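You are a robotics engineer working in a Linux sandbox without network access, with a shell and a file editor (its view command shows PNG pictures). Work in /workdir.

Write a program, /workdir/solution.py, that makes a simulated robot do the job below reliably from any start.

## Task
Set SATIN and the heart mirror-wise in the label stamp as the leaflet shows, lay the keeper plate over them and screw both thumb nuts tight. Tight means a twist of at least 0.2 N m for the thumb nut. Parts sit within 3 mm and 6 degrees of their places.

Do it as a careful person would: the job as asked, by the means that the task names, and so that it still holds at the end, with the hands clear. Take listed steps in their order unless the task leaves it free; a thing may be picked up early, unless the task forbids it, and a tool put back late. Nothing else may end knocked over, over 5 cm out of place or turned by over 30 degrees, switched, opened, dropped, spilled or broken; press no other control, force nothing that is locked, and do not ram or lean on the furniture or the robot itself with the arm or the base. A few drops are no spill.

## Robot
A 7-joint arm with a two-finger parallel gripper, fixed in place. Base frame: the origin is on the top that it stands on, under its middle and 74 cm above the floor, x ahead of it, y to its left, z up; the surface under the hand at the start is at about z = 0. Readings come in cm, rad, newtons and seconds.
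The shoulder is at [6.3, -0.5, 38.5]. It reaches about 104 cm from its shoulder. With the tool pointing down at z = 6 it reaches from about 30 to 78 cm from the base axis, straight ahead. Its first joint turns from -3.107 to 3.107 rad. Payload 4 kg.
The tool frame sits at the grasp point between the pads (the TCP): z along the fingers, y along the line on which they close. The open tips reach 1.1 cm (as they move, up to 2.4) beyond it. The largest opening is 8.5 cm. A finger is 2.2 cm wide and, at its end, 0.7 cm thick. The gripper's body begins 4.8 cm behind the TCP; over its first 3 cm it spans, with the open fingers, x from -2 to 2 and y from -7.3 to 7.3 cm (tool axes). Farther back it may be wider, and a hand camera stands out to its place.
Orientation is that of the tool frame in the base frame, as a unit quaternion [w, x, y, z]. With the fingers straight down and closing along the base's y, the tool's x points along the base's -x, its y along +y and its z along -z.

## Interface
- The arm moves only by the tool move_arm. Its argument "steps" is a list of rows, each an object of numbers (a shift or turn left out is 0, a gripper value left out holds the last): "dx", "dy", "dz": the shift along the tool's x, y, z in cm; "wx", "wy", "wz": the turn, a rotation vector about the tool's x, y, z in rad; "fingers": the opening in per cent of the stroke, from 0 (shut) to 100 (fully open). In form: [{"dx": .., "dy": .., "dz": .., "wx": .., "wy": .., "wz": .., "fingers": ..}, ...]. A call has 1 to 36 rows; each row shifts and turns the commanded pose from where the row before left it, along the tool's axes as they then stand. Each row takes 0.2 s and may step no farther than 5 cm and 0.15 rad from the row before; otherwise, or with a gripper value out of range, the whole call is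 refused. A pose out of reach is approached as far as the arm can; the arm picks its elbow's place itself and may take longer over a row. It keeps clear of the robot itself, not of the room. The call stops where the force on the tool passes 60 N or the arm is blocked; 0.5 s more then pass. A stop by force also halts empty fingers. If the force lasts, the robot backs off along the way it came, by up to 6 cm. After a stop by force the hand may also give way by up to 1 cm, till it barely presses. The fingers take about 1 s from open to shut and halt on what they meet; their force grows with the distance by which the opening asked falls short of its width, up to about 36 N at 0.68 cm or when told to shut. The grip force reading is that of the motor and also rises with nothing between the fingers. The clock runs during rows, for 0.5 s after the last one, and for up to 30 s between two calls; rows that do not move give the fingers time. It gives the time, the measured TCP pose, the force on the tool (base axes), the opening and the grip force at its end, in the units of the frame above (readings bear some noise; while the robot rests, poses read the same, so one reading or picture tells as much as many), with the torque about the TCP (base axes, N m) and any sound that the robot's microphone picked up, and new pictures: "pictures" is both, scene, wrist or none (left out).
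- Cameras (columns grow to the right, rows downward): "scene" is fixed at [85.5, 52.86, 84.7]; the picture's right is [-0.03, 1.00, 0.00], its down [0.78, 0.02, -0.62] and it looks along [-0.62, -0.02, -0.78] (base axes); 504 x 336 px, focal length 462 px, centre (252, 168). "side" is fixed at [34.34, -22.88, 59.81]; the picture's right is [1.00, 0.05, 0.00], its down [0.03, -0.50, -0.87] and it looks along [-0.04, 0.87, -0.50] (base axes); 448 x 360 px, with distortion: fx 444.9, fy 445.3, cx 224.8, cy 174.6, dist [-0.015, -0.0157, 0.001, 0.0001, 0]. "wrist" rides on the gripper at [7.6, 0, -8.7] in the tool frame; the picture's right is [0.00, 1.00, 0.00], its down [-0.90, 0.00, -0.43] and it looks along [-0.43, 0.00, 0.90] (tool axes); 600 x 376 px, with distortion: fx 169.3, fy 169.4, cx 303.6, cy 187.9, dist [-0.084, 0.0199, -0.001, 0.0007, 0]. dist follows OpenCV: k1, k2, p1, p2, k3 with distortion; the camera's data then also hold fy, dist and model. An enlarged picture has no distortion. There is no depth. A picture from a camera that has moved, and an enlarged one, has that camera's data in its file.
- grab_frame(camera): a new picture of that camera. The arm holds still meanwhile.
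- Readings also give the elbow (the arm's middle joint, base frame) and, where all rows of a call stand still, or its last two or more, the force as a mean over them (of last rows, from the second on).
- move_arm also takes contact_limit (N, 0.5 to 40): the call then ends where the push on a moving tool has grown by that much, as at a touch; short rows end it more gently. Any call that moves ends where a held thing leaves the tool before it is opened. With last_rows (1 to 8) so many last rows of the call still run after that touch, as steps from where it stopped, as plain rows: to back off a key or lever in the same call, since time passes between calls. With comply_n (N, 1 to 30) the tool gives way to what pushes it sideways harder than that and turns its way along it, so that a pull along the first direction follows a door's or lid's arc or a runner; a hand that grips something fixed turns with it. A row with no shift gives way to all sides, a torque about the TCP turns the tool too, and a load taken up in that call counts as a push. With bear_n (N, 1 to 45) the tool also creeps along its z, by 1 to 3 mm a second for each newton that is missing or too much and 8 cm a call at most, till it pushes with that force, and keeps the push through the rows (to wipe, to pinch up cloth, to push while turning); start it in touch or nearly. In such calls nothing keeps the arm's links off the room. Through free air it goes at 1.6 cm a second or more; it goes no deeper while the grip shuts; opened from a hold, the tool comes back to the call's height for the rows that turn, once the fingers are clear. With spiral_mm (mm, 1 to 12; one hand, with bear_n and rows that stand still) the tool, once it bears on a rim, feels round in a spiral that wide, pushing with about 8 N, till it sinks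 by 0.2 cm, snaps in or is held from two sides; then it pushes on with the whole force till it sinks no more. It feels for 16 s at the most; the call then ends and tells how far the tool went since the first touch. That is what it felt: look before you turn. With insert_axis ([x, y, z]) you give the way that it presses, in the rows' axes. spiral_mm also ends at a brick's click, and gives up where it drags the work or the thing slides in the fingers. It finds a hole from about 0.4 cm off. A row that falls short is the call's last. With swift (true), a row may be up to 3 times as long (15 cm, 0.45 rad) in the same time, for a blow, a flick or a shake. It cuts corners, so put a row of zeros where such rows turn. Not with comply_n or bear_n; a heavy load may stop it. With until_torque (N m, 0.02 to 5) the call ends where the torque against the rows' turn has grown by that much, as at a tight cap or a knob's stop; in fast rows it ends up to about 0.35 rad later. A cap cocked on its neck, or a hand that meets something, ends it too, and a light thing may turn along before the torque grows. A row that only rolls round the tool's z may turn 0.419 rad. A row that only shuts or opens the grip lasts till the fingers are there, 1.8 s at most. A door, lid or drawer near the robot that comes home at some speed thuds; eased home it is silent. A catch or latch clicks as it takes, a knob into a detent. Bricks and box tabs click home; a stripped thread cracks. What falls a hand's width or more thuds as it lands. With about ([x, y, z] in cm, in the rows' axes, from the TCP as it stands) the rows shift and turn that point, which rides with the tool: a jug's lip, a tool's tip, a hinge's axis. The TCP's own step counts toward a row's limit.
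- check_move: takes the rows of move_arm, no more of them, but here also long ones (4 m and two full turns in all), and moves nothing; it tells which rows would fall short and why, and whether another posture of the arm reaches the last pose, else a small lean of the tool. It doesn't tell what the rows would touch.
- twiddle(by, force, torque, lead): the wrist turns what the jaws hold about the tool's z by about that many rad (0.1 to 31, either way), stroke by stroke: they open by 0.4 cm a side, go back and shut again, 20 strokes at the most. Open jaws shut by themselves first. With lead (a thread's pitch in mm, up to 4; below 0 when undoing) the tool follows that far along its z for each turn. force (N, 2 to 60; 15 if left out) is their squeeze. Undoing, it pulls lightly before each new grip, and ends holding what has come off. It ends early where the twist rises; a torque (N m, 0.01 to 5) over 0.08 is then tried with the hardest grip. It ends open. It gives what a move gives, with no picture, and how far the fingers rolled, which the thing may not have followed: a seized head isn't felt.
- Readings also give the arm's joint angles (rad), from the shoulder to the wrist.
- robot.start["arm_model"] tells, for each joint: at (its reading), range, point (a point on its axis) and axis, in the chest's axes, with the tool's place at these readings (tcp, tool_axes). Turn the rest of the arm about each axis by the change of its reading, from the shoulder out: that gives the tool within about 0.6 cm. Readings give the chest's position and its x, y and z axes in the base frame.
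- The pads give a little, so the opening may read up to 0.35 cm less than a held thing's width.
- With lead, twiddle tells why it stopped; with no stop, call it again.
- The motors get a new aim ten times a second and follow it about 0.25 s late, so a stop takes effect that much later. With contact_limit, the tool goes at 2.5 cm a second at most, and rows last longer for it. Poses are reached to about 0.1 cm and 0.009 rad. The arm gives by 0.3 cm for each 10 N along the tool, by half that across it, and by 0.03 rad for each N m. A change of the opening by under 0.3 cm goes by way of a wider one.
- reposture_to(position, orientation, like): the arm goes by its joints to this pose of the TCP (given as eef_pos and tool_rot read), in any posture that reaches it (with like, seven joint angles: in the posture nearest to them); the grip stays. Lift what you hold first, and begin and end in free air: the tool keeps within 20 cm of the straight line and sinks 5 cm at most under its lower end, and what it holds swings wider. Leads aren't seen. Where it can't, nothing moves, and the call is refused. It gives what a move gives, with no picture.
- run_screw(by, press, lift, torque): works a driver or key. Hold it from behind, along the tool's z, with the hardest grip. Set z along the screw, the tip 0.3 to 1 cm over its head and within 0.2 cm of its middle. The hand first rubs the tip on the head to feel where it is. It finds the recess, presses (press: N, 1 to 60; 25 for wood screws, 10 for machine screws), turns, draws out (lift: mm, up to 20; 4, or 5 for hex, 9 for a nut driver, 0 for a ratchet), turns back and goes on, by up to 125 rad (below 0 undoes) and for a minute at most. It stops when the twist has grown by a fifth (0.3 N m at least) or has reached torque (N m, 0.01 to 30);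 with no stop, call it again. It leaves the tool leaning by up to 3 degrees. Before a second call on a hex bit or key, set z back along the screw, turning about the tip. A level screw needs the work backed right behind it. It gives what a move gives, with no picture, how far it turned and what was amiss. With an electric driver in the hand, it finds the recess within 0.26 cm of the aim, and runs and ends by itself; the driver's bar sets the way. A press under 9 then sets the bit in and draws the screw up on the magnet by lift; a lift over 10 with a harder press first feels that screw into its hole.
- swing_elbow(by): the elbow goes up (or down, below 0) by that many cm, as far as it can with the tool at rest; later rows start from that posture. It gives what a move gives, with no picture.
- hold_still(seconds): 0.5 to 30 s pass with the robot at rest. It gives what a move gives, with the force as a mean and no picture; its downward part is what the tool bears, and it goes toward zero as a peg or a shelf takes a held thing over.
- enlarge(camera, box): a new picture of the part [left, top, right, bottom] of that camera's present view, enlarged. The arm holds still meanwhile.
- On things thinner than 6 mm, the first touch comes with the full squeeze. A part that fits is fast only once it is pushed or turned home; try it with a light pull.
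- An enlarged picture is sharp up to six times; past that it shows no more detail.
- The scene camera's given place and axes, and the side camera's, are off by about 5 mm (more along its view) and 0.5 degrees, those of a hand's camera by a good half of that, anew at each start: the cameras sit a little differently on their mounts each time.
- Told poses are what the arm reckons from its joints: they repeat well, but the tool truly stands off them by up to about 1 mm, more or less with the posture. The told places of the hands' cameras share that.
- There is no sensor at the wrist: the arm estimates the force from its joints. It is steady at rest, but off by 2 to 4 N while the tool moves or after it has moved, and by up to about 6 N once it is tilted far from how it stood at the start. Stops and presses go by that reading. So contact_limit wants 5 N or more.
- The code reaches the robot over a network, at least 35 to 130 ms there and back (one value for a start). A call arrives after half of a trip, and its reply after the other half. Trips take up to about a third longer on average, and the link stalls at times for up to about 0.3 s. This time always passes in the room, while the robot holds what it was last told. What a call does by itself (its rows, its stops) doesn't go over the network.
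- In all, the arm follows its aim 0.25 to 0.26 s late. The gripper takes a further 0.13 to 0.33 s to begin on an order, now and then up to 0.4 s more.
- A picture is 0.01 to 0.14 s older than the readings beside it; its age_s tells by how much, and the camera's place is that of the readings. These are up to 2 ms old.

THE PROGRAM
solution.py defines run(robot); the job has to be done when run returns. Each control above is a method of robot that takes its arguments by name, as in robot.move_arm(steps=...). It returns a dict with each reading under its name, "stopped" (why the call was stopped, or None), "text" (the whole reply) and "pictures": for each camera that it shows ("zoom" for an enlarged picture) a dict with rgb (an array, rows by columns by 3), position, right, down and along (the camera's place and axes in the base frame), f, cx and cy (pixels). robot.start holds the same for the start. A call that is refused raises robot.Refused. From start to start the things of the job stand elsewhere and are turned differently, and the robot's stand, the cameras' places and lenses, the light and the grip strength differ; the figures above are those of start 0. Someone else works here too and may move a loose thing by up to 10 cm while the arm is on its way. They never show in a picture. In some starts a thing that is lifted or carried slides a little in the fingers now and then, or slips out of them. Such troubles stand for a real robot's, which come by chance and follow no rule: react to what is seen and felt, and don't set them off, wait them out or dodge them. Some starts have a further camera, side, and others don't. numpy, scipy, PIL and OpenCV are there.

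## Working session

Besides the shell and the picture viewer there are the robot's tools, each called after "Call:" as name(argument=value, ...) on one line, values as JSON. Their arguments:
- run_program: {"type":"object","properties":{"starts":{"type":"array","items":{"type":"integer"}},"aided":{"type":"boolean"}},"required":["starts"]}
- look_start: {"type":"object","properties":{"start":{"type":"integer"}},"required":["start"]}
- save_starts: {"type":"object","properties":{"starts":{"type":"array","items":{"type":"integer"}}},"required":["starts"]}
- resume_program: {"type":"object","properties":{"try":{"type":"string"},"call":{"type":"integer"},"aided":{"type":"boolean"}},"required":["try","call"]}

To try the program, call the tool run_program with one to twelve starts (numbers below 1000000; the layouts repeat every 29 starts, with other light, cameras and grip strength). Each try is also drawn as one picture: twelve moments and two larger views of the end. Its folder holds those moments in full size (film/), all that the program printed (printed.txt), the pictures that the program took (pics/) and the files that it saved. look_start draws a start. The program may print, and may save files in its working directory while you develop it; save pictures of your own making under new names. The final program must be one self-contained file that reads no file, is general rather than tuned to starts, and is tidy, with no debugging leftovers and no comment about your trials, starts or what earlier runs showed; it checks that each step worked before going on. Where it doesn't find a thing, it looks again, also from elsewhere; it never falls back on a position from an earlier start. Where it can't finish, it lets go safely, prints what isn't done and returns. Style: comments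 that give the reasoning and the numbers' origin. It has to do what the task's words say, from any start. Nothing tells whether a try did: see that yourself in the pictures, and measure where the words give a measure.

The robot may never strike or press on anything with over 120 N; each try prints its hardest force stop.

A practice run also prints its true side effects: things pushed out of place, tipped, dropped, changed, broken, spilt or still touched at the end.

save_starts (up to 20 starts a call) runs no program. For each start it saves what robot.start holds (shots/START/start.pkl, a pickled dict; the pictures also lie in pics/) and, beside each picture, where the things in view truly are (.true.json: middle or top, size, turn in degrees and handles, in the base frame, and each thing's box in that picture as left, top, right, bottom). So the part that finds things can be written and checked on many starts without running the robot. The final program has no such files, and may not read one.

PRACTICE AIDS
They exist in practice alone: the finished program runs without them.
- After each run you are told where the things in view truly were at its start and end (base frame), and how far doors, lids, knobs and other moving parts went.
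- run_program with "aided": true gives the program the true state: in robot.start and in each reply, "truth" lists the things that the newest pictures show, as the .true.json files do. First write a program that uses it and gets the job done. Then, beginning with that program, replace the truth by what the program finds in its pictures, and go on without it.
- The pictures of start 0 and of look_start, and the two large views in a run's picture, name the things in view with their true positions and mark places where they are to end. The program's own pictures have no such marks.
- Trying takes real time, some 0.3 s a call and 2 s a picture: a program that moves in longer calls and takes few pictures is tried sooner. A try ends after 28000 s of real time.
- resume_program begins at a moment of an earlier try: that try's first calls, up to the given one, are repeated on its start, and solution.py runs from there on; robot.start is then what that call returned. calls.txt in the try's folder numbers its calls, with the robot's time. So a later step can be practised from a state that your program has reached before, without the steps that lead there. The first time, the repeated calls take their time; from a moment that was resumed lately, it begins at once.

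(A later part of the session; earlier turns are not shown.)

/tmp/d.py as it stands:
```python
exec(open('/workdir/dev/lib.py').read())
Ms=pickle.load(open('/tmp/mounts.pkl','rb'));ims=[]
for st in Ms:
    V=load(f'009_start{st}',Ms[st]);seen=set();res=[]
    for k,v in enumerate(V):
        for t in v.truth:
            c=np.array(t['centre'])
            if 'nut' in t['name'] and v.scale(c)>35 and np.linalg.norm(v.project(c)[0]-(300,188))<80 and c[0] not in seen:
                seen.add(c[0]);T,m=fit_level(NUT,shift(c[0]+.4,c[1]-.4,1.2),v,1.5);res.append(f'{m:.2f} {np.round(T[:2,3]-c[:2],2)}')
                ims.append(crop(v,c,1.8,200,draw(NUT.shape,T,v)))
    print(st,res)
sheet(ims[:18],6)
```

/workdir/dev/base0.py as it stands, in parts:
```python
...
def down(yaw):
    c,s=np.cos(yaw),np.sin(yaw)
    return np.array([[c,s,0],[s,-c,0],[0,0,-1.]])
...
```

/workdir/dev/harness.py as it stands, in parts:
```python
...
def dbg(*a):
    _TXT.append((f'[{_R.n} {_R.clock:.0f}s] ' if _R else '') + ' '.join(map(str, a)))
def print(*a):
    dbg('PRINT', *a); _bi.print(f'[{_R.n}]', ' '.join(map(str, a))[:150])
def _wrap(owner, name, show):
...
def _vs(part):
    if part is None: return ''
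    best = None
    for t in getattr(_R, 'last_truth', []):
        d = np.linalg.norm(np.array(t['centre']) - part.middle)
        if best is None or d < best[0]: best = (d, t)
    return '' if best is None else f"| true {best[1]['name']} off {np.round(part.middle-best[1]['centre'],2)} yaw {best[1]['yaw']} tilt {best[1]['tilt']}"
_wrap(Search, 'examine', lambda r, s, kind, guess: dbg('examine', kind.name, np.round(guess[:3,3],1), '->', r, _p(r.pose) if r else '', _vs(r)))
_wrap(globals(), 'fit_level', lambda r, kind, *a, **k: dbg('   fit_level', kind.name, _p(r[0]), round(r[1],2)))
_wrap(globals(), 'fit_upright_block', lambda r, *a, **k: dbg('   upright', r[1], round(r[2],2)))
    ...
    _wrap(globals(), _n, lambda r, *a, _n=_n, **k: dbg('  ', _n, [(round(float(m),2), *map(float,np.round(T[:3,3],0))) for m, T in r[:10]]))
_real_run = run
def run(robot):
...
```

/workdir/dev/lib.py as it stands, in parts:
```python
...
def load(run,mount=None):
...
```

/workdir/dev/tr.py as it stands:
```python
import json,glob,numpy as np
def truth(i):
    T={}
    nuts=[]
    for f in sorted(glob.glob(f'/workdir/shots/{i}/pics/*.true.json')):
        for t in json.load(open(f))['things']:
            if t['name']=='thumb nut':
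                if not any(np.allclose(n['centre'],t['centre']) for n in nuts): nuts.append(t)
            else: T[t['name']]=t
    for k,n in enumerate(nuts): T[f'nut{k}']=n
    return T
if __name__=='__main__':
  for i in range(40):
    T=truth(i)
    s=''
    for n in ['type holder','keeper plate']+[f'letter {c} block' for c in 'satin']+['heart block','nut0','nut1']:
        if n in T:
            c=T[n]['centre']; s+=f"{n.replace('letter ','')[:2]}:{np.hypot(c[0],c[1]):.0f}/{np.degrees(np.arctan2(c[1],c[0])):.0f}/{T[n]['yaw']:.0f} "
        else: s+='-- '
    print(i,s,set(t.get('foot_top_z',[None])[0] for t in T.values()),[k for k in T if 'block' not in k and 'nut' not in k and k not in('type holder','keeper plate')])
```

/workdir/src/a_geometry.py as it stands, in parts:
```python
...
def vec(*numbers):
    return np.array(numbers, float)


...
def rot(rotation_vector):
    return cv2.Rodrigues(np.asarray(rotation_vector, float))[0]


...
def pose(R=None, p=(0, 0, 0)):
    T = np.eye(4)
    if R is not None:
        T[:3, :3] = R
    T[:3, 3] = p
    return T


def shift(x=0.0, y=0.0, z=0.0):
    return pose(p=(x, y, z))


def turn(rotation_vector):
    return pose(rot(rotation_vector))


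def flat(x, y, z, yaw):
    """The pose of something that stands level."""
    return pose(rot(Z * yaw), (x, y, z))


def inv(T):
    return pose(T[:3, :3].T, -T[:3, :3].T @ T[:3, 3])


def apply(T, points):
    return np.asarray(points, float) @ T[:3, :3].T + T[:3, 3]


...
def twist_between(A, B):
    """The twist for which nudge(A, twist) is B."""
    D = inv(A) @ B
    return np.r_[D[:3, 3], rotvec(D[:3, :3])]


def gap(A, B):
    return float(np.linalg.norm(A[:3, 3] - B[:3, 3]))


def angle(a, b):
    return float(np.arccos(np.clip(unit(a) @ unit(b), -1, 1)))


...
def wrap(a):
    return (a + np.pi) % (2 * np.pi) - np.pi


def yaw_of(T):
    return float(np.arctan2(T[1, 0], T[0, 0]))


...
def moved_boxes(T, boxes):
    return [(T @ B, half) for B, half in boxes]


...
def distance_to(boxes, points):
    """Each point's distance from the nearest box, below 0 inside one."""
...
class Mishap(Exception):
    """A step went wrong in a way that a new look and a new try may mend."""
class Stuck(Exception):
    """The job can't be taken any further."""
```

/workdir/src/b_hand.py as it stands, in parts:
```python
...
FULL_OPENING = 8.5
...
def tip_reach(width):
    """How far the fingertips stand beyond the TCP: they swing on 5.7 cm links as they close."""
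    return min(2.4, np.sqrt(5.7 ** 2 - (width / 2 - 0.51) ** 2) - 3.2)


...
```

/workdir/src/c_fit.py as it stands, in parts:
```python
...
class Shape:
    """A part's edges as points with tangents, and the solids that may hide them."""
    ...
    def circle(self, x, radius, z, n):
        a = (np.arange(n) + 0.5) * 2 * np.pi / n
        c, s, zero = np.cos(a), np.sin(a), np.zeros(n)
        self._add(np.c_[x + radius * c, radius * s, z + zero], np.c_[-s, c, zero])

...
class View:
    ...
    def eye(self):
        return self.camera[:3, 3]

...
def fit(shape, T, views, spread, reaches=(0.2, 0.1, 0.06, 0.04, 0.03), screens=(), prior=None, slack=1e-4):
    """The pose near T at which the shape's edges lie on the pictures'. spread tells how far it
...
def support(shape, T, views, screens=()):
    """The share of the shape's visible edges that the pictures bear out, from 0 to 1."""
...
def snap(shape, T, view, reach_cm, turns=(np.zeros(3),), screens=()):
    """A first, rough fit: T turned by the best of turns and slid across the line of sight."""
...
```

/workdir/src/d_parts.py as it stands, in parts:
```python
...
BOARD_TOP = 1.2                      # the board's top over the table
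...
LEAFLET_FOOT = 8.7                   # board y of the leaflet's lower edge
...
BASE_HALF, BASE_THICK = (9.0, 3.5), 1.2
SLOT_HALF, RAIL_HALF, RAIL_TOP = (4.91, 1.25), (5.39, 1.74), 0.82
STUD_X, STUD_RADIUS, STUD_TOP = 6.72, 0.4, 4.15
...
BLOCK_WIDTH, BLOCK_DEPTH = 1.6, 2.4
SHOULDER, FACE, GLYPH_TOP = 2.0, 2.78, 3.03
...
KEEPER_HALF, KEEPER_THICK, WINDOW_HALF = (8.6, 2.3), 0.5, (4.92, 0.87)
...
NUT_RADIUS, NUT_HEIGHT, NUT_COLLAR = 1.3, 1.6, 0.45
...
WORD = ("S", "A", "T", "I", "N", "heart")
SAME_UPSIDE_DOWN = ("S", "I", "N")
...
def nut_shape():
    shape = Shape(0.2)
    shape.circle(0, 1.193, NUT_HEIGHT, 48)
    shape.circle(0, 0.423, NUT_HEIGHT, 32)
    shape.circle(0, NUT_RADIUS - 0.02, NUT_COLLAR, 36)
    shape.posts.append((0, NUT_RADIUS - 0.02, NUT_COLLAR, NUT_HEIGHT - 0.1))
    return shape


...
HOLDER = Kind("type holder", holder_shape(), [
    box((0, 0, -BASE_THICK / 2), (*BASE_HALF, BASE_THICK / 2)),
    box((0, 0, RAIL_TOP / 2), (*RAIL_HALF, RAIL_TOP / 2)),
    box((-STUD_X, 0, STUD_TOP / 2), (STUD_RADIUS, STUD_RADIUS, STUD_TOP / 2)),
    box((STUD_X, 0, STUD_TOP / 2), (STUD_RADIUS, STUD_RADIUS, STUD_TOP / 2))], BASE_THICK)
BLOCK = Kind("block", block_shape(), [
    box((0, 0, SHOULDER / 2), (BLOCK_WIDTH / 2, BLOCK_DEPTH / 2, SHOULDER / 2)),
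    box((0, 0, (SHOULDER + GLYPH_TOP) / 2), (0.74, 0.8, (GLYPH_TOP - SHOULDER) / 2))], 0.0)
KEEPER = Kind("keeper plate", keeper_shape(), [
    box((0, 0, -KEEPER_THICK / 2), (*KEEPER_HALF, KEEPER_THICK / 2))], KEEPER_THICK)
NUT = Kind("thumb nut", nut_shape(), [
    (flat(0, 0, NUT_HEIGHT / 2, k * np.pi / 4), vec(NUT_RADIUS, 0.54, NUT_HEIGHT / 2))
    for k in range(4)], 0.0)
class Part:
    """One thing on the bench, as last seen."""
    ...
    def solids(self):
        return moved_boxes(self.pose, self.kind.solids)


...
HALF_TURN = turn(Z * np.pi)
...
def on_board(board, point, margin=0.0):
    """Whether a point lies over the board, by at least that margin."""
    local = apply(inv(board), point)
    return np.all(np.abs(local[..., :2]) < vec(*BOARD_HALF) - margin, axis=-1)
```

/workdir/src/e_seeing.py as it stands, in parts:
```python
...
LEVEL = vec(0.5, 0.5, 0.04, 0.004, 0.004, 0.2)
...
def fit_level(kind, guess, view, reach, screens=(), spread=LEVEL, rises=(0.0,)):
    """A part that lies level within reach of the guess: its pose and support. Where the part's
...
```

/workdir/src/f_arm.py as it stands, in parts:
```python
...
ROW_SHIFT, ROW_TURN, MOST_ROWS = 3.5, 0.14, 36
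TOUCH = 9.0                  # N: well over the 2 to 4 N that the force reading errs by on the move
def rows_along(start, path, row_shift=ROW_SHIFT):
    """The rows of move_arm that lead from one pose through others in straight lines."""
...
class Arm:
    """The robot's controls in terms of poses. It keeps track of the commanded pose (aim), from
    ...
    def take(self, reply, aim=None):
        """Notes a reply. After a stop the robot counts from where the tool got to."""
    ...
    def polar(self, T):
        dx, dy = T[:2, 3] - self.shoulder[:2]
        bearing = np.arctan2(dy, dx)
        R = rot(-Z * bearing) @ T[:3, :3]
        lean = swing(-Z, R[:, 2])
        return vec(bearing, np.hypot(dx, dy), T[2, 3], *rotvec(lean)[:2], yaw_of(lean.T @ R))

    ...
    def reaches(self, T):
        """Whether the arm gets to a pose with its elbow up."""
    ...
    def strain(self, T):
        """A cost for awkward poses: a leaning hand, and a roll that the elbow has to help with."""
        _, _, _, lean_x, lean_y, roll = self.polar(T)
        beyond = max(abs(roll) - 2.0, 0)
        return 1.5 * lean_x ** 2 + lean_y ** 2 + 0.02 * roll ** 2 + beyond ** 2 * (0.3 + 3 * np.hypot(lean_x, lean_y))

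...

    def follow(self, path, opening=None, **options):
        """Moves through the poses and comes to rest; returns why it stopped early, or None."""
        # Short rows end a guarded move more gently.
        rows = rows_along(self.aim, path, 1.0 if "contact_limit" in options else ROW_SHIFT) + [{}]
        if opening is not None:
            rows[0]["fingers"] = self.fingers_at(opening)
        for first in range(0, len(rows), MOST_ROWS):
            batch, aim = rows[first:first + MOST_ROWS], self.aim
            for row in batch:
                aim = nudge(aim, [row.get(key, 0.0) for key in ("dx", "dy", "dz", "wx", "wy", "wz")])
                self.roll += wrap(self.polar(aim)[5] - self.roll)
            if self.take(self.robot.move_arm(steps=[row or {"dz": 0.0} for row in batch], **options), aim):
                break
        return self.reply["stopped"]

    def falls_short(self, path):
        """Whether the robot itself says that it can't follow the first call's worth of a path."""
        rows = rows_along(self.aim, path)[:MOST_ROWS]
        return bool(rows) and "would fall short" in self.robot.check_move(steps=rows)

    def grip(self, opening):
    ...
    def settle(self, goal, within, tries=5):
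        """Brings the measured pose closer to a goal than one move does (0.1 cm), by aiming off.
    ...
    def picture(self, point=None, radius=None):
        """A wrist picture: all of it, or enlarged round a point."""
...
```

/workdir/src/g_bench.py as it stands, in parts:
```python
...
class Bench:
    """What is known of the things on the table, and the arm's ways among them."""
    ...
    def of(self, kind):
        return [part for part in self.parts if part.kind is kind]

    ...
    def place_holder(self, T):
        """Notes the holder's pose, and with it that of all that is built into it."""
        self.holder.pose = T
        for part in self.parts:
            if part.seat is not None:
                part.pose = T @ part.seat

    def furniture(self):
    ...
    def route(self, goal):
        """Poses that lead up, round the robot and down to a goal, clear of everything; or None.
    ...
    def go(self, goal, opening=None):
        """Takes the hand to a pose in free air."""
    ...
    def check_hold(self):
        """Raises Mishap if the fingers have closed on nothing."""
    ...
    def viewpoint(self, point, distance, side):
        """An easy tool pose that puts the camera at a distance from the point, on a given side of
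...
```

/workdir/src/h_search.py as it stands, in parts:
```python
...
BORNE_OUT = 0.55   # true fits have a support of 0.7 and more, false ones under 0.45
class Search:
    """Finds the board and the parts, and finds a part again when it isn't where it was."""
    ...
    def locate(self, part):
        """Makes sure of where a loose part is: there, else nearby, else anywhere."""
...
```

View /workdir/dev/a.png

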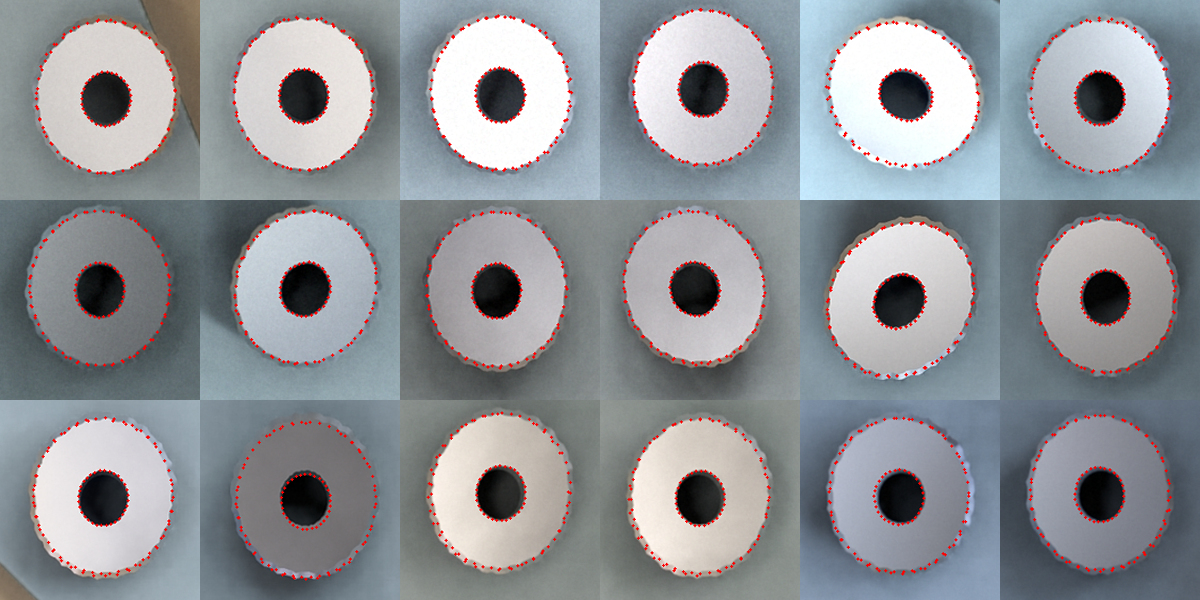

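```bash
cd /workdir; python3 - <<'E'
s=open('src/d_parts.py').read()
s=s.replace('''    shape = Shape(0.2)
    shape.circle(0, 1.193, NUT_HEIGHT, 48)
    shape.circle(0, 0.423, NUT_HEIGHT, 32)
    shape.circle(0, NUT_RADIUS - 0.02, NUT_COLLAR, 36)
''','''    # The dark bore is its one sharp edge; the knurled rim is ragged and often faint.
    shape = Shape(0.2)
    shape.circle(0, 0.415, NUT_HEIGHT, 48)
    shape.circle(0, 1.193, NUT_HEIGHT, 32)
    shape.circle(0, NUT_RADIUS - 0.02, NUT_COLLAR, 12)
''')
open('src/d_parts.py','w').write(s)
s=open('src/f_arm.py').read()
s=s.replace('''    def follow(self, path, opening=None, **options):
        """Moves through the poses and comes to rest; returns why it stopped early, or None."""
        # Short rows end a guarded move more gently.
        rows = rows_along(self.aim, path, 1.0 if "contact_limit" in options else ROW_SHIFT) + [{}]''','''    def follow(self, path, opening=None, row_shift=ROW_SHIFT, **options):
        """Moves through the poses and comes to rest; returns why it stopped early, or None."""
        rows = rows_along(self.aim, path, row_shift) + [{}]''')
s=s.replace('''    def falls_short(self, path):
        """Whether the robot itself says that it can't follow the first call's worth of a path."""
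        rows = rows_along(self.aim, path)[:MOST_ROWS]
        return bool(rows) and "would fall short" in self.robot.check_move(steps=rows)
''','''    def feel_to(self, goal, row_shift=0.4):
        """Moves toward a goal until the hand or its load touches something, and tells if it did.
        A stop takes effect 0.25 s late, so the shorter the rows, the softer the touch."""
        return bool(self.follow([goal], row_shift=row_shift, contact_limit=TOUCH))

    def feel_in(self, force, spiral_mm):
        """Bears down on the rim of a hole and circles until what the hand holds sinks in."""
        axis = [float(v) for v in self.tool[:3, :3].T @ -Z]
        self.take(self.robot.move_arm(steps=[{"dz": 0.0}] * 5, bear_n=force, spiral_mm=spiral_mm, insert_axis=axis))

    def rise(self, height):
        return self.follow([shift(z=height) @ self.aim])
''')
open('src/f_arm.py','w').write(s)
E
python3 /tmp/d.py
cat > src/i_grips.py <<'E'
# ---------------------------------------------------------------- choosing grips

STAND_OFF = 6.5   # from this far back the camera sees a part whole, between the open fingers
EASY_RANGE = (36.0, 60.0)   # distances from the first axis at which the hand can take any roll and lean


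class Grip:
    """A way to hold a part. In the part's frame: the line on which the pads close, the way the
    fingers point, and the point midway between their tips."""

    def __init__(self, closing, approach, tips, width, cost=0.0):
        self.closing, self.width, self.cost = closing, width, cost
        self.tool = pose(np.c_[np.cross(closing, approach), closing, approach], tips - tip_reach(width) * approach)


class Plan:
    """A grip, how to take it, and the pose to which the part then goes."""

    def __init__(self, grip, askew, opening, cost):
        self.grip, self.askew, self.opening, self.cost = grip, askew, opening, cost
        self.target = None

    def tool_at(self, part):
        """A hand that comes askew turns the part into line as it closes."""
        about = pose(p=part.middle)
        return about @ turn(Z * self.askew) @ inv(about) @ part.pose @ self.grip.tool


def leaning_grips(kind, leans):
    """Grips round the middle of a part, with the hand leaning about the line of closing."""
    if kind is BLOCK:
        lines, anchors, depths = [(Y, BLOCK_DEPTH), (X, BLOCK_WIDTH)], [Z * SHOULDER / 2], (0.6, 0.25, -0.1, -0.45)
    elif kind is NUT:
        lines = [(rot(Z * a) @ Y, 2 * NUT_RADIUS) for a in np.arange(6) * np.pi / 6]
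        anchors, depths = [Z * 1.0], (0.6, 0.25, -0.1)
    elif kind is KEEPER:
        lines, anchors, depths = [(Y, 2 * KEEPER_HALF[1])], [Z * -KEEPER_THICK / 2], (0.8, 0.45, 0.12, -0.15)
    else:
        lines, depths = [(Y, 2 * BASE_HALF[1])], (0.35, 0.0)
        anchors = [vec(x, 0, -BASE_THICK / 2) for x in (0, -1.5, 1.5)]
    grips = []
    for (line, width), side, lean, anchor in itertools.product(lines, (1, -1), leans, anchors):
        approach = rot(line * lean) @ -Z
        for rank, depth in enumerate(depths):
            cost = 0.12 * rank ** 2 + 0.5 * abs(anchor[0])
            grips.append(Grip(side * line, approach, anchor + depth * approach, width, cost))
    return grips


def seating_options(part, seat):
    """Pairs of a grip and the seats that the part may take with it."""
    if part.kind is KEEPER:
        return [(grip, [seat, seat @ HALF_TURN]) for grip in leaning_grips(KEEPER, np.arange(-6, 7) * 0.12)]
    if part.kind is NUT:
        # The fingertips stay 0.2 cm over the glyphs when the nut is down.
        turns = [turn(Z * a) for a in np.arange(12) * np.pi / 6]
        return [(Grip(T[:3, 1], -Z, Z * 0.75, 2 * NUT_RADIUS), [seat @ T for T in turns]) for T in turns]
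    # The fingertips stay 0.2 cm over the rails. A finger is wider than a block, so it is set
    # off to the side where the row is still empty.
    ways = [np.eye(4), HALF_TURN] if part.glyph in SAME_UPSIDE_DOWN else [np.eye(4)]
    return [(Grip(side * Y, -Z, apply(way, (-0.55, 0, RAIL_TOP + 0.23)), BLOCK_DEPTH), [seat @ way])
            for way in ways for side in (1, -1)]


class Planner:
    """Chooses grips that the arm reaches and that keep the hand clear of everything else."""

    def __init__(self, bench):
        self.bench, self.arm = bench, bench.arm

    def picking(self, part, grip, askew, others):
        """The plan for taking this grip, or None."""
        bench, arm = self.bench, self.arm
        plan = Plan(grip, askew, None, grip.cost + 6 * askew ** 2 + (askew != 0))
        T = plan.tool_at(part)
        way = [T @ shift(z=-back) for back in (0, 0.7, 1.5, 2.5, 4, STAND_OFF)]
        if T[2, 2] > -0.4 or not all(arm.reaches(P) for P in (T, way[-1], shift(z=5) @ T)):
            return None
        if bench.room([T], grip.width, others) < 0.1:
            return None
        for spare, cost in ((1.4 + 3 * abs(askew), 0.0), (0.7 + 2.5 * abs(askew), 0.3)):
            plan.opening = min(grip.width + spare, FULL_OPENING)
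            room = bench.room(way, plan.opening, others + part.solids)
            if room > 0.1:
                plan.cost += cost + arm.strain(T) + 2 * max(0.3 - room, 0)
                return plan
        return None

    def placing(self, grip, target, others):
        """The cost of setting a part down at a pose with this grip; infinite if it can't be."""
        bench, arm = self.bench, self.arm
        T = target @ grip.tool
        way = [T, shift(z=1.5) @ T, shift(z=3) @ T, shift(z=5.5) @ T]
        if T[2, 2] > -0.4 or not (arm.reaches(T) and arm.reaches(way[-1])):
            return np.inf
        clear = all(bench.room(way, width, others) > 0.08 for width in (grip.width, min(grip.width + 1, FULL_OPENING)))
        return arm.strain(T) if clear else np.inf

    def cheapest(self, part, options, askews=(0.0,)):
        """The best plan among pairs of a grip and a function that lists its targets with their costs."""
        others = self.bench.furniture() + self.bench.solids(without=[part])
        plans = [(self.picking(part, grip, askew, others), targets) for grip, targets in options for askew in askews]
        best, best_cost = None, np.inf
        for plan, targets in sorted((item for item in plans if item[0]), key=lambda item: item[0].cost):
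            if plan.cost >= best_cost:
                break
            for extra, target in targets(plan.grip):
                if plan.cost + extra + self.arm.strain(target @ plan.grip.tool) < best_cost:
                    cost = plan.cost + extra + self.placing(plan.grip, target, others)
                    if cost < best_cost:
                        best, best_cost, plan.target = plan, cost, target
        return best

    def to_seat(self, part, seat):
        """A plan that takes the part straight to its seat in the holder, or None."""
        holder = self.bench.holder.pose
        return self.cheapest(part, [(grip, lambda _, seats=seats: [(0, holder @ seat) for seat in seats])
                                    for grip, seats in seating_options(part, seat)]) if part.upright else None

    def free_spots(self, part):
        """A few places on the board, in easy reach and with room all round, near the part first."""
        bench = self.bench
        size = np.linalg.norm(part.kind.hull[:, :2], axis=1).max()
        grid = np.mgrid[-36:37:1.5, -29:LEAFLET_FOOT - 5 - size:1.5].reshape(2, -1).T
        spots = apply(bench.board, np.c_[grid, np.zeros(len(grid))])
        spots = spots[on_board(bench.board, spots, size + 2)]
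        room = distance_to(bench.solids(without=[part]) + bench.rests, spots + Z) - size
        radius = self.arm.radius(spots)
        marks = (np.minimum(room, 6) - 0.02 * np.linalg.norm(spots - part.middle, axis=1)
                 - 0.5 * np.abs(radius - np.clip(radius, *EASY_RANGE)))
        chosen = []
        for i in np.argsort(-marks):
            if len(chosen) < 3 and room[i] > 0.8 and all(np.linalg.norm(spots[i] - spot) > 8 for spot in chosen):
                chosen.append(spots[i])
        return chosen

    def resting_targets(self, part, grip, spots):
        """Poses at which a part held by this grip can be left at the spots, with their costs.
        Up to 0.35 rad from upright a block or nut drops onto its foot (it tips at 0.53). One that
        can't be stood up in one go is laid on its side, where the next grip is easier."""
        tilts = [(0.0, 0.0)]
        if part.kind in (BLOCK, NUT):
            tilts += [(side * tilt, cost) for side in (1, -1) for tilt, cost in ((0.18, 0.5), (0.35, 1.5), (np.pi / 2, 6))]
        targets = []
        for (tilt, cost), (rank, spot) in itertools.product(tilts, enumerate(spots)):
            attitude = rot(grip.closing * tilt)
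            tool = attitude @ grip.tool[:3, :3]
            if tool[2, 2] > -0.4:
                continue
            for yaw in np.arange(12) * np.pi / 6:
                R = rot(Z * yaw) @ attitude
                x, y, _ = spot - R @ part.kind.middle
                targets.append((cost + 0.3 * rank, pose(R, (x, y, BOARD_TOP - (part.kind.hull @ R[2]).min()))))
        return targets

    def to_free_spot(self, part):
        """A plan that takes the part to where it can be gripped anew, or None."""
        spots = self.free_spots(part)
        leans = np.arange(-6, 7) * 0.175 if part.upright else np.arange(-18, 18) * 0.175
        options = [(grip, lambda grip: self.resting_targets(part, grip, spots))
                   for grip in leaning_grips(part.kind, leans)]
        return self.cheapest(part, options) or self.cheapest(part, options, (-0.45, -0.22, 0.22, 0.45))

    def workable(self, T, margin):
        """Whether a holder at this pose lies on the board with both studs where the hand, pointing
        straight down, reaches them and can turn all the way round without meeting the leaflet."""
        board = self.bench.board
        studs = apply(T, [(-STUD_X, 0, 0), (STUD_X, 0, 0)])
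        radius = self.arm.radius(studs)
        return (on_board(board, apply(T, HOLDER.hull[:8]), margin - 1.2).all()
                and radius.min() > 28 + margin and radius.max() < 70 - margin
                and apply(inv(board), studs)[:, 1].max() < LEAFLET_FOOT - 4.5 - margin)

    def to_workplace(self):
        """A plan that moves the holder as little as it takes to make it workable, or None."""
        bench, holder = self.bench, self.bench.holder
        others = bench.solids(without=[holder]) + bench.rests
        grid = np.mgrid[-9:9.1:1.0, -3.5:3.6:1.75].reshape(2, -1).T
        footprint = np.c_[grid, np.zeros(len(grid))]
        moves = sorted(itertools.product(range(-24, 25), range(-24, 25), np.arange(-4, 5) * 0.2),
                       key=lambda m: np.hypot(m[0], m[1]) + 8 * abs(m[2]))
        targets = []
        for dx, dy, spin in moves:
            T = flat(*(holder.pose[:2, 3] + (dx, dy)), BOARD_TOP + BASE_THICK, yaw_of(holder.pose) + spin)
            if self.workable(T, 1.5) and distance_to(others, apply(T, footprint)).min() > 2.2:
                targets.append((0.05 * len(targets), T))
                if len(targets) == 12:
                    break
        grips = leaning_grips(HOLDER, np.arange(-4, 5) * 0.15)
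        return self.cheapest(holder, [(grip, lambda _: targets) for grip in grips])


E
cat > src/j_job.py <<'E'
# ---------------------------------------------------------------- the job

KEEPER_SEAT = shift(z=SHOULDER + KEEPER_THICK)
NUT_SEATS = [shift(x, 0, SHOULDER + KEEPER_THICK) for x in (STUD_X, -STUD_X)]
THREAD_PITCH = 1.25   # mm
TIGHT = 0.35          # N m: the 0.2 asked for, with room for the torque reading's error


def block_seat(k):
    """The k-th block's place, with the row pushed up to the slot's right end."""
    return shift(x=SLOT_HALF[0] - BLOCK_WIDTH * (k + 0.5) - 0.02)


class Job:
    def __init__(self, robot):
        self.arm = Arm(robot)
        self.bench = Bench(self.arm)
        self.search = Search(self.bench)
        self.planner = Planner(self.bench)

    # ---- taking up and putting down

    def confirm(self, part):
        """A last look at a part before the hand closes in; tells how far off it was."""
        bench = self.bench
        radius = {BLOCK: 2.8, NUT: 2.6}.get(part.kind, 8)
        view = bench.picture(part.middle, radius)
        spread = LEVEL if part.pose[2, 2] > 0.9995 else vec(0.2, 0.2, 0.2, 0.02, 0.02, 0.02)
        T, mark = fit_level(part.kind, part.pose, view, 1.0, bench.solids(without=[part]), spread)
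        if mark < BORNE_OUT - 0.1:
            part.sure = False
            raise Mishap(f"the {part} is no longer where it was")
        moved, part.pose = gap(part.pose, T), T
        return moved

    def pick(self, part, plan):
        bench, arm = self.bench, self.arm
        bench.go(plan.tool_at(part) @ shift(z=-STAND_OFF), plan.opening)
        if self.confirm(part) > 0.5:
            raise Mishap(f"the {part} has moved")
        T = plan.tool_at(part)
        arm.follow([T @ shift(z=-4)])
        touched = arm.feel_to(T) and gap(arm.tool, T) > 0.25
        if not touched:
            arm.settle(T, vec(0.1, 0.1, 0.1, 0.02, 0.02, 0.02), tries=2)
            arm.grip(0)
        # The pads give, so the opening reads up to 0.35 cm under the true width.
        if touched or not -0.4 < arm.width - plan.grip.width < 0.25:
            part.sure = False
            arm.grip(plan.opening)
            arm.follow([T @ shift(z=-STAND_OFF)])
            raise Mishap(f"the fingers {'met something on the way to' if touched else 'missed'} the {part}")
        # The pads have centred the part between them and turned it parallel to them.
        slid = (inv(arm.tool) @ T)[:3, 3] * (1, 0, 1)
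        bench.held, bench.held_width, bench.in_hand = part, arm.width, pose(p=slid) @ inv(plan.grip.tool)
        self.grip = plan.grip
        arm.rise(1.5 if part.kind is HOLDER else 4.5)
        bench.check_hold()

    def check_grip(self, view):
        """Measures how the part lies in the hand. It can only slide and turn along the pads."""
        bench = self.bench
        shape, T = bench.held.kind.shape, view.tool @ bench.in_hand
        line = np.abs(self.grip.closing)
        firm = np.r_[0.1 + 0.05 * line, 0.012 + 0.02 * line]
        loose = np.r_[0.5 - 0.35 * line, 0.012 + 0.15 * line]
        kept = fit(shape, snap(shape, T, view, 0.25), [view], firm, prior=T)
        slid = snap(shape, T, view, 1.0, [self.grip.closing * a for a in np.arange(-5, 6) * 0.07])
        slid = fit(shape, slid, [view], loose, (0.25, 0.2, 0.15, 0.1, 0.06, 0.04, 0.03))
        marks = support(shape, kept, [view]), support(shape, slid, [view]) - 0.07
        dbg('   in hand', bench.held, np.round(marks, 2), twist_between(T, kept), twist_between(T, slid))
        if max(marks) < 0.35:
            raise Mishap(f"the {bench.held} doesn't show in the fingers as it should")
        bench.held.pose = kept if marks[0] >= marks[1] else slid
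        bench.in_hand = inv(view.tool) @ bench.held.pose
        view.load = bench.held.solids

    def let_go(self):
        bench, arm = self.bench, self.arm
        part, bench.held = bench.held, None
        arm.grip(min(self.grip.width + 1, FULL_OPENING))
        arm.rise(5.5)
        return part

    def put_down(self, target):
        """Lowers the held part onto the board and leaves it there."""
        bench, arm = self.bench, self.arm
        part = bench.held
        bench.go(shift(z=1.5 if part.kind is HOLDER else 3) @ target @ inv(bench.in_hand))
        if part.kind is not HOLDER:
            self.check_grip(bench.picture(part.middle, 3 if part.kind is not KEEPER else 8))
        T = target @ inv(bench.in_hand)
        arm.follow([shift(z=1) @ T])
        arm.feel_to(shift(z=-0.25) @ T, 0.2)
        bench.check_hold()
        self.let_go()
        part.pose, part.sure = target, False

    def fetch(self, part, seat):
        """Gets the part into the hand with a grip that suits its seat, and returns the seat as
        that grip will take it. A part that is too far off, too near, hemmed in or lying down is
        first set upright on a free spot."""
        for _ in range(4):
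            plan = self.planner.to_seat(part, seat)
            if plan:
                self.pick(part, plan)
                return inv(self.bench.holder.pose) @ plan.target
            self.bring_in(part)
        raise Stuck(f"found no grip with which the {part} can be built in")

    def bring_in(self, part):
        plan = self.planner.to_free_spot(part)
        if plan is None:
            raise Stuck(f"the {part} lies where the hand can't take it")
        self.pick(part, plan)
        self.put_down(plan.target)
        self.search.locate(part)

    # ---- building in

    def built_in(self):
        return [solid for part in self.bench.parts if part.seat is not None for solid in part.solids]

    def sight(self, focus, radius):
        """Measures the held part and the holder from one camera pose, so that the errors of the
        camera and of the arm drop out of their relative pose."""
        bench, arm = self.bench, self.arm
        close = bench.picture(focus, radius)
        self.check_grip(close)
        screens = close.load + self.built_in()
        wide = bench.picture(0.6 * focus + 0.4 * bench.holder.pose[:3, 3], 8)
        T, mark = fit_level(HOLDER, bench.holder.pose, wide, 0.8, screens, vec(0.5, 0.5, 0.1, 0.005, 0.005, 0.1))
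        if mark < BORNE_OUT - 0.1:
            bench.holder.sure = False
            raise Mishap("the holder is no longer where it was")
        T = fit(HOLDER.shape, T, [wide, close], vec(0.1, 0.1, 0.1, 0.003, 0.003, 0.01), (0.06, 0.04, 0.03), screens)
        dbg('   sight', round(mark, 2), twist_between(bench.holder.pose, T))
        bench.place_holder(T)

    def tool_for(self, seat, along=0.0, height=0.0):
        return self.bench.holder.pose @ shift(along, 0, height) @ seat @ inv(self.bench.in_hand)

    def offset_from(self, seat):
        """Where the held part is, seen from its seat, in the holder's axes."""
        return (inv(self.bench.holder.pose) @ self.arm.tool @ self.bench.in_hand)[:3, 3] - seat[:3, 3]

    def line_up(self, seat, along, heights, radius):
        """Brings the held part over its seat, looking anew from each height."""
        bench, arm = self.bench, self.arm
        bench.go(self.tool_for(seat, along, heights[0]))
        for height in heights:
            if height != heights[0]:
                arm.follow([self.tool_for(seat, along, self.offset_from(seat)[2])])
                if arm.feel_to(self.tool_for(seat, along, height)):
                    raise Mishap(f"the {bench.held} met something on its way down")
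                bench.check_hold()
            self.sight(bench.held.middle - 0.5 * Z, radius)

    def set_block(self, k):
        bench, arm = self.bench, self.arm
        block = self.block(WORD[k])
        seat = self.fetch(block, block_seat(k))
        # It enters clear of its neighbour and then slides up to it; the last one has 0.2 cm of play.
        along = -0.35 if k < len(WORD) - 1 else -0.1
        self.line_up(seat, -0.4, (STUD_TOP + 1.4, RAIL_TOP + 0.3), 3)
        arm.settle(self.tool_for(seat, along, RAIL_TOP + 0.2), vec(0.05, 0.025, 0.1, 0.02, 0.02, 0.012))
        dbg('   over', self.offset_from(seat), arm.force)
        touched = arm.feel_to(shift(z=-RAIL_TOP - 0.3) @ arm.aim, 0.15)
        dbg('   down', touched, self.offset_from(seat), arm.force)
        if self.offset_from(seat)[2] > 0.25:
            arm.feel_in(8, 2)
            dbg('   felt', self.offset_from(seat), arm.force, arm.reply['text'][:300])
        bench.check_hold()
        if self.offset_from(seat)[2] > 0.25:
            raise Mishap(f"the {block} doesn't go into the slot")
        if k < len(WORD) - 1:
            arm.follow([self.tool_for(seat, along, 0.08)])
            arm.feel_to(self.tool_for(seat, 0.06, 0.08), 0.1)
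            dbg('   slid', self.offset_from(seat), arm.force)
        self.let_go()
        block.seat = seat
        bench.place_holder(bench.holder.pose)
        self.check_seated(block)

    def check_seated(self, part):
        bench = self.bench
        view = bench.picture(bench.holder.pose[:3, 3], 9)
        T, mark = fit_level(HOLDER, bench.holder.pose, view, 0.8, self.built_in(), vec(0.5, 0.5, 0.1, 0.005, 0.005, 0.1))
        bench.place_holder(T)
        close = bench.picture(part.middle, 3) if part.kind is not KEEPER else view
        screens = bench.solids(without=[part, bench.holder]) + moved_boxes(T, HOLDER.shape.boxes[1:])
        found, shown = fit_level(part.kind, part.pose, close, 0.8, screens, vec(0.3, 0.3, 0.1, 0.03, 0.03, 0.1))
        dbg('   seated', part, round(mark, 2), round(shown, 2), twist_between(part.pose, found))

    def block(self, glyph):
        """The block with that glyph; blocks that lie down are stood up until it is among them."""
        for _ in range(3 * len(WORD)):
            blocks = self.bench.of(BLOCK)
            for block in blocks:
                if block.glyph == glyph:
                    return block
            unread = [block for block in blocks if block.glyph is None]
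            if not unread:
                break
            self.bring_in(unread[0])
        raise Stuck(f"there is no {glyph} block")

    def lay_keeper(self):
        bench, arm = self.bench, self.arm
        keeper = bench.of(KEEPER)[0]
        seat = self.fetch(keeper, KEEPER_SEAT)
        clear = STUD_TOP - SHOULDER
        self.line_up(seat, 0, (clear + 2.5, clear + 0.4), 8)
        arm.settle(self.tool_for(seat, 0, clear + 0.2), vec(0.04, 0.04, 0.1, 0.02, 0.02, 0.005))
        dbg('   over', self.offset_from(seat), arm.force)
        touched = arm.feel_to(shift(z=-clear - 0.3) @ arm.aim, 0.15)
        dbg('   down', touched, self.offset_from(seat), arm.force)
        for _ in range(2):
            if self.offset_from(seat)[2] > 0.25:
                arm.feel_in(8, 2)
                dbg('   felt', self.offset_from(seat), arm.force, arm.reply['text'][:300])
        bench.check_hold()
        self.let_go()
        keeper.seat = seat
        bench.place_holder(bench.holder.pose)
        self.check_seated(keeper)

    def screw_on(self, i):
        bench, arm = self.bench, self.arm
        nut = [nut for nut in bench.of(NUT) if nut.seat is None][0]
        seat = self.fetch(nut, NUT_SEATS[i])
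        clear = STUD_TOP - seat[2, 3]
        self.line_up(seat, 0, (clear + 2.5, clear + 0.4), 3)
        arm.settle(self.tool_for(seat, 0, clear + 0.2), vec(0.03, 0.03, 0.1, 0.02, 0.02, 0.1))
        dbg('   over', self.offset_from(seat), arm.force)
        touched = arm.feel_to(shift(z=-clear - 0.3) @ arm.aim, 0.15)
        dbg('   down', touched, self.offset_from(seat), arm.force)
        bench.picture(bench.held.middle, 3)
        if i == 1:
            arm.feel_in(8, 2)
            dbg('   felt', self.offset_from(seat), arm.force, arm.reply['text'][:300])
        for _ in range(5):
            reply = arm.robot.twiddle(by=25, torque=TIGHT, lead=THREAD_PITCH)
            arm.take(reply)
            dbg('   twiddle', self.offset_from(seat), reply['text'])
            bench.picture(apply(bench.holder.pose, seat[:3, 3]) + Z, 3)
            if reply['stopped']:
                break
        self.let_go()
        nut.seat = seat
        bench.place_holder(bench.holder.pose)
        self.check_seated(nut)

    def ready_holder(self):
        holder = self.bench.holder
        if self.planner.workable(holder.pose, 0) and holder.pose[2, 2] > np.cos(0.012):
            return
        plan = self.planner.to_workplace()
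        if plan is None:
            raise Stuck("the holder can't be brought to where it can be worked on")
        self.pick(holder, plan)
        self.put_down(plan.target)
        self.search.locate(holder)

    # ---- the order of things

    def tidy_up(self):
        """After a mishap: empties the hand and finds what has gone astray."""
        bench, arm = self.bench, self.arm
        if arm.tool[2, 3] < 12:
            arm.rise(5)
        if bench.held is not None:
            bench.check_hold()
        if bench.held is not None:
            part = bench.held
            others = bench.furniture() + bench.solids()
            targets = self.planner.resting_targets(part, self.grip, self.planner.free_spots(part))
            self.put_down(min(targets, key=lambda t: t[0] + self.planner.placing(self.grip, t[1], others))[1])
        arm.grip(FULL_OPENING)
        for part in bench.parts:
            if not part.sure:
                self.search.locate(part)

    def persist(self, step, *arguments):
        for attempt in range(7):
            try:
                if attempt:
                    self.tidy_up()
                return step(*arguments)
            except Mishap as mishap:
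                print(f"Trying again: {mishap}.")
                trouble = mishap
        raise Stuck(str(trouble))

    def do(self):
        self.persist(self.search.find_board)
        self.persist(self.search.survey)
        self.persist(self.ready_holder)
        for k in range(len(WORD)):
            self.persist(self.set_block, k)
        self.persist(self.lay_keeper)
        for i in range(2):
            self.persist(self.screw_on, i)


def run(robot):
    job = Job(robot)
    try:
        job.do()
    except Stuck as trouble:
        print(f"Not done: {trouble}.")
E
python3 - <<'E'
s=open('/workdir/dev/harness.py').read()
s=s.replace("_real_run = run","""_wrap(Planner, 'cheapest', lambda r, s, part, *a: dbg('plan', part, r and (round(r.cost,2), r.opening, r.askew, 'pick', s.arm.polar(r.tool_at(part)), 'place', s.arm.polar(r.target @ r.grip.tool), 'tilt', round(angle(r.target[:3,2],Z),2))))
_wrap(Job, 'confirm', lambda r, s, part: dbg('   confirm', part, round(r,2), _vs(part)))
_wrap(Job, 'pick', lambda r, s, part, plan: dbg('   picked', part, s.arm.width, s.arm.reply['grasp_force']))
_real_run = run""")
s=s.replace("_wrap(globals(), 'fit_level'","0 and _wrap(globals(), 'fit_level'")
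open('/workdir/dev/harness.py','w').write(s)
E
cat > dev/t_plan.py <<'E'
exec(open('/workdir/dev/lib.py').read())
BOARDS={}
class Fake:
    def __init__(s,i): s.start=pickle.load(open(f'/workdir/shots/{i}/start.pkl','rb'))
def world(i):
    job=Job(Fake(i));b=job.bench;T=truth(i)
    k=T['keeper plate'];K=flat(*k['centre'][:2],2.9,np.radians(k['yaw']))
    b.board=K@shift(-20,7,-1.7)
    b.rests=[(K@shift(x,0,-1.1),vec(.55,3.8,.6)) for x in(-5.2,5.2)]
    b.parts.append(Part(KEEPER,K));h=T['type holder'];b.parts.append(Part(HOLDER,flat(*h['centre'][:2],2.4,np.radians(h['yaw']))@turn(Y*np.radians(h['tilt']))))
    for n,t in T.items():
        if 'block' in n and t['tilt']<5:
            p=Part(BLOCK,flat(*t['centre'][:2],1.2,np.radians(t['yaw'])));p.glyph='heart' if 'heart' in n else n.split()[1].upper();b.parts.append(p)
        if n.startswith('nut'): b.parts.append(Part(NUT,shift(*t['centre'][:2],1.2)))
    return job
def act(job,part,plan):
    a,b=job.arm,job.bench;ok=''
    for goal,held in ((plan.tool_at(part)@shift(z=-STAND_OFF),None),(shift(z=5.5)@plan.target@plan.grip.tool,part)):
        b.held=held;b.in_hand=inv(plan.grip.tool);a.width=plan.grip.width
        if held: a.aim=a.tool=shift(z=4.5)@plan.tool_at(part)
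        r=b.route(goal)
        if r is None: ok+='!NOROUTE'
        a.aim=a.tool=goal;a.roll=a.polar(goal)[5]
    b.held=None;part.pose=plan.target;return ok
if __name__=='__main__':
  for i in map(int,sys.argv[1:]) if len(sys.argv)>1 else range(29):
    job=world(i);b=job.bench;P=job.planner;out=[];t0=time.time()
    if not(P.workable(b.holder.pose,0) and b.holder.pose[2,2]>np.cos(.012)):
        plan=P.to_workplace();out.append('H:'+('NONE' if plan is None else f'{gap(plan.target,b.holder.pose):.0f}cm/{np.degrees(wrap(yaw_of(plan.target)-yaw_of(b.holder.pose))):.0f}'+act(job,b.holder,plan)))
    steps=[([p for p in b.of(BLOCK) if p.glyph==g],block_seat(k)) for k,g in enumerate(WORD)]+[(b.of(KEEPER),KEEPER_SEAT)]+[([n],s) for n,s in zip(b.of(NUT),NUT_SEATS)]
    for ps,seat in steps:
        if not ps: continue
        p=ps[0];s=str(p)[0]+':'
        if b.viewpoint(p.middle,19,Z) is None: s+='!NOVIEW'
        for _ in range(3):
            plan=P.to_seat(p,seat)
            if plan: s+=f'{plan.cost:.1f}'+act(job,p,plan);p.seat=seat;break
            plan=P.to_free_spot(p)
            if plan is None: s+='!STUCK';break
            s+=f'({plan.cost:.1f}{"x" if plan.askew else ""})'+act(job,p,plan)
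        out.append(s)
    print(i,' '.join(out),f'{time.time()-t0:.0f}s')
E
python3 dev/t_plan.py
```

```text
0 ['0.79 [ 0.06 -0.08]', '0.85 [ 0.09 -0.01]']
1 ['0.88 [0.02 0.07]', '0.86 [0.12 0.12]']
4 ['0.75 [-0.12  0.02]', '0.82 [-0.02 -0.04]']
5 ['0.84 [0.04 0.14]', '0.90 [0.07 0.17]']
10 ['0.86 [-0.05  0.15]', '0.80 [-0.05  0.19]']
12 ['0.80 [-0.02 -0.02]', '0.70 [0.1  0.05]']
13 ['0.83 [0.03 0.04]', '0.67 [0.08 0.03]']
18 ['0.78 [-0.03  0.1 ]', '0.75 [-0.02  0.02]']
20 ['0.54 [0.02 0.03]', '0.58 [0.02 0.07]']
23 ['0.69 [-0.06  0.05]', '0.71 [0.02 0.11]']
25 ['0.83 [-0.02  0.13]', '0.64 [0.1  0.05]']
26 ['0.79 [-0.09  0.03]', '0.76 [-0.12  0.04]']
0 S:0.0 A:(0.1)0.4 T:0.3 I:0.0 N:0.0 h:(0.0)0.4 k:0.2 t:0.0 t:0.0 1s
1 H:20cm/0 S:0.0 A:0.0 T:0.0 I:(0.1)0.0 N:0.0 h:0.1 k:0.0 t:0.0 t:0.0 2s
2 S:0.0 A:(0.0)0.0 T:0.0 I:0.0 N:0.0 h:(0.2)0.0 k:0.0 t:0.0 t:0.0 1s
3 H:9cm/-34 S:0.0 A:0.0 T:0.0 I:0.0 N:0.0 h:0.1 k:0.1 t:0.0 t:0.0 1s
4 H:2cm/0 S:(0.0)0.0 A:0.0 T:0.3 I:0.0 N:0.0 h:0.2 k:0.0 t:0.0 t:(0.4)0.0 1s
5 H:4cm/0 S:0.0 A:0.0 I:0.0 N:0.0 h:0.0 k:0.0 t:0.0 t:(0.2)0.0 1s
6 S:0.0 A:0.0 T:(0.2)0.0 I:0.0 N:0.0 h:0.0 k:0.0 t:0.0 t:(0.2)0.0 1s
7 S:0.0 A:0.0 T:0.0 I:0.0 N:0.0 h:0.0 k:0.1 t:(0.0)0.0 t:0.0 1s
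8 H:4cm/0 S:0.0 A:0.0 T:0.0 I:0.0 N:0.0 h:0.0 k:0.1 t:0.0 t:(0.2)0.0 1s
9 H:2cm/0 S:0.0 A:(0.2)0.0 T:0.0 I:0.0 N:0.0 h:(0.0)0.0 k:0.0 t:0.0 t:0.0 1s
10 S:0.0 T:0.0 I:0.0 N:0.0 h:0.0 k:0.1 t:(0.0)0.0 t:0.0 1s
11 S:0.0 A:(0.1)0.0 T:0.0 I:0.0 N:0.0 h:0.0 k:0.1 t:0.0 t:(0.4)0.0 1s
12 H:2cm/0 S:0.0 A:0.1 T:0.0 I:0.0 N:0.0 h:0.0 k:0.0 t:0.0 t:(0.2)0.0 1s
13 S:(0.0)0.0 A:0.0 T:0.0 I:0.0 N:0.0 k:0.0 t:0.0 t:(0.0)0.0 1s
14 H:3cm/0 S:0.0 A:0.1 T:0.0 I:(0.0)0.0 N:0.0 h:0.0 k:0.0 t:0.0 t:0.0 1s
15 S:0.0 A:0.0 T:0.0 I:(0.2)0.0 N:0.0 h:0.1 k:0.0 t:0.0 t:0.0 1s
16 S:0.0 A:0.1 T:0.0 I:0.0 N:0.0 h:0.0 k:0.1 t:(0.2)0.0 t:0.0 1s
17 S:0.0 A:0.1 T:0.2 I:0.0 N:0.0 h:0.0 k:0.0 t:0.0 t:(0.4)0.0 1s
18 S:0.0 A:0.4 T:0.0 I:0.0 N:0.0 k:0.1 t:0.0 t:0.0 1s
19 S:0.0 A:0.0 T:0.1 I:0.0 N:0.0 h:0.0 k:0.1 t:(0.0)0.0 t:0.0 1s
20 H:7cm/0 S:0.0 A:0.1 T:(0.8)0.2 I:0.0 N:0.0 h:0.1 k:0.0 t:0.0 t:0.0 1s
21 S:0.0 A:0.0 T:0.0 I:0.0 N:0.0 h:0.0 k:0.0 t:0.0 t:0.0 1s
22 S:0.0 A:0.0 T:0.0 I:0.0 N:0.0 h:0.0 k:0.1 t:0.0 t:(0.4)0.0 1s
23 S:0.0 A:(0.2)0.0 T:0.0 I:0.0 N:0.0 k:0.2 t:0.0 t:0.0 1s
24 S:0.0 A:(0.2)0.0 T:0.0 I:0.0 N:0.0 h:0.0 k:0.0 t:(0.0)0.0 t:0.0 1s
25 H:11cm/0 A:0.0 T:0.0 I:0.0 N:0.0 k:0.1 t:0.0 t:(0.0)0.0 1s
26 S:0.0 A:(0.0)0.0 T:0.1 I:0.0 N:0.0 h:0.1 k:0.0 t:0.0 t:0.0 1s
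27 S:0.0 A:0.1 T:0.0 I:0.0 N:0.0 h:0.0 k:0.1 t:(0.2)0.0 t:0.0 1s
28 S:0.0 A:0.1 T:(0.5)0.0 I:(0.2)0.0 N:0.0 h:0.0 k:0.0 t:0.0 t:0.0 1s
```

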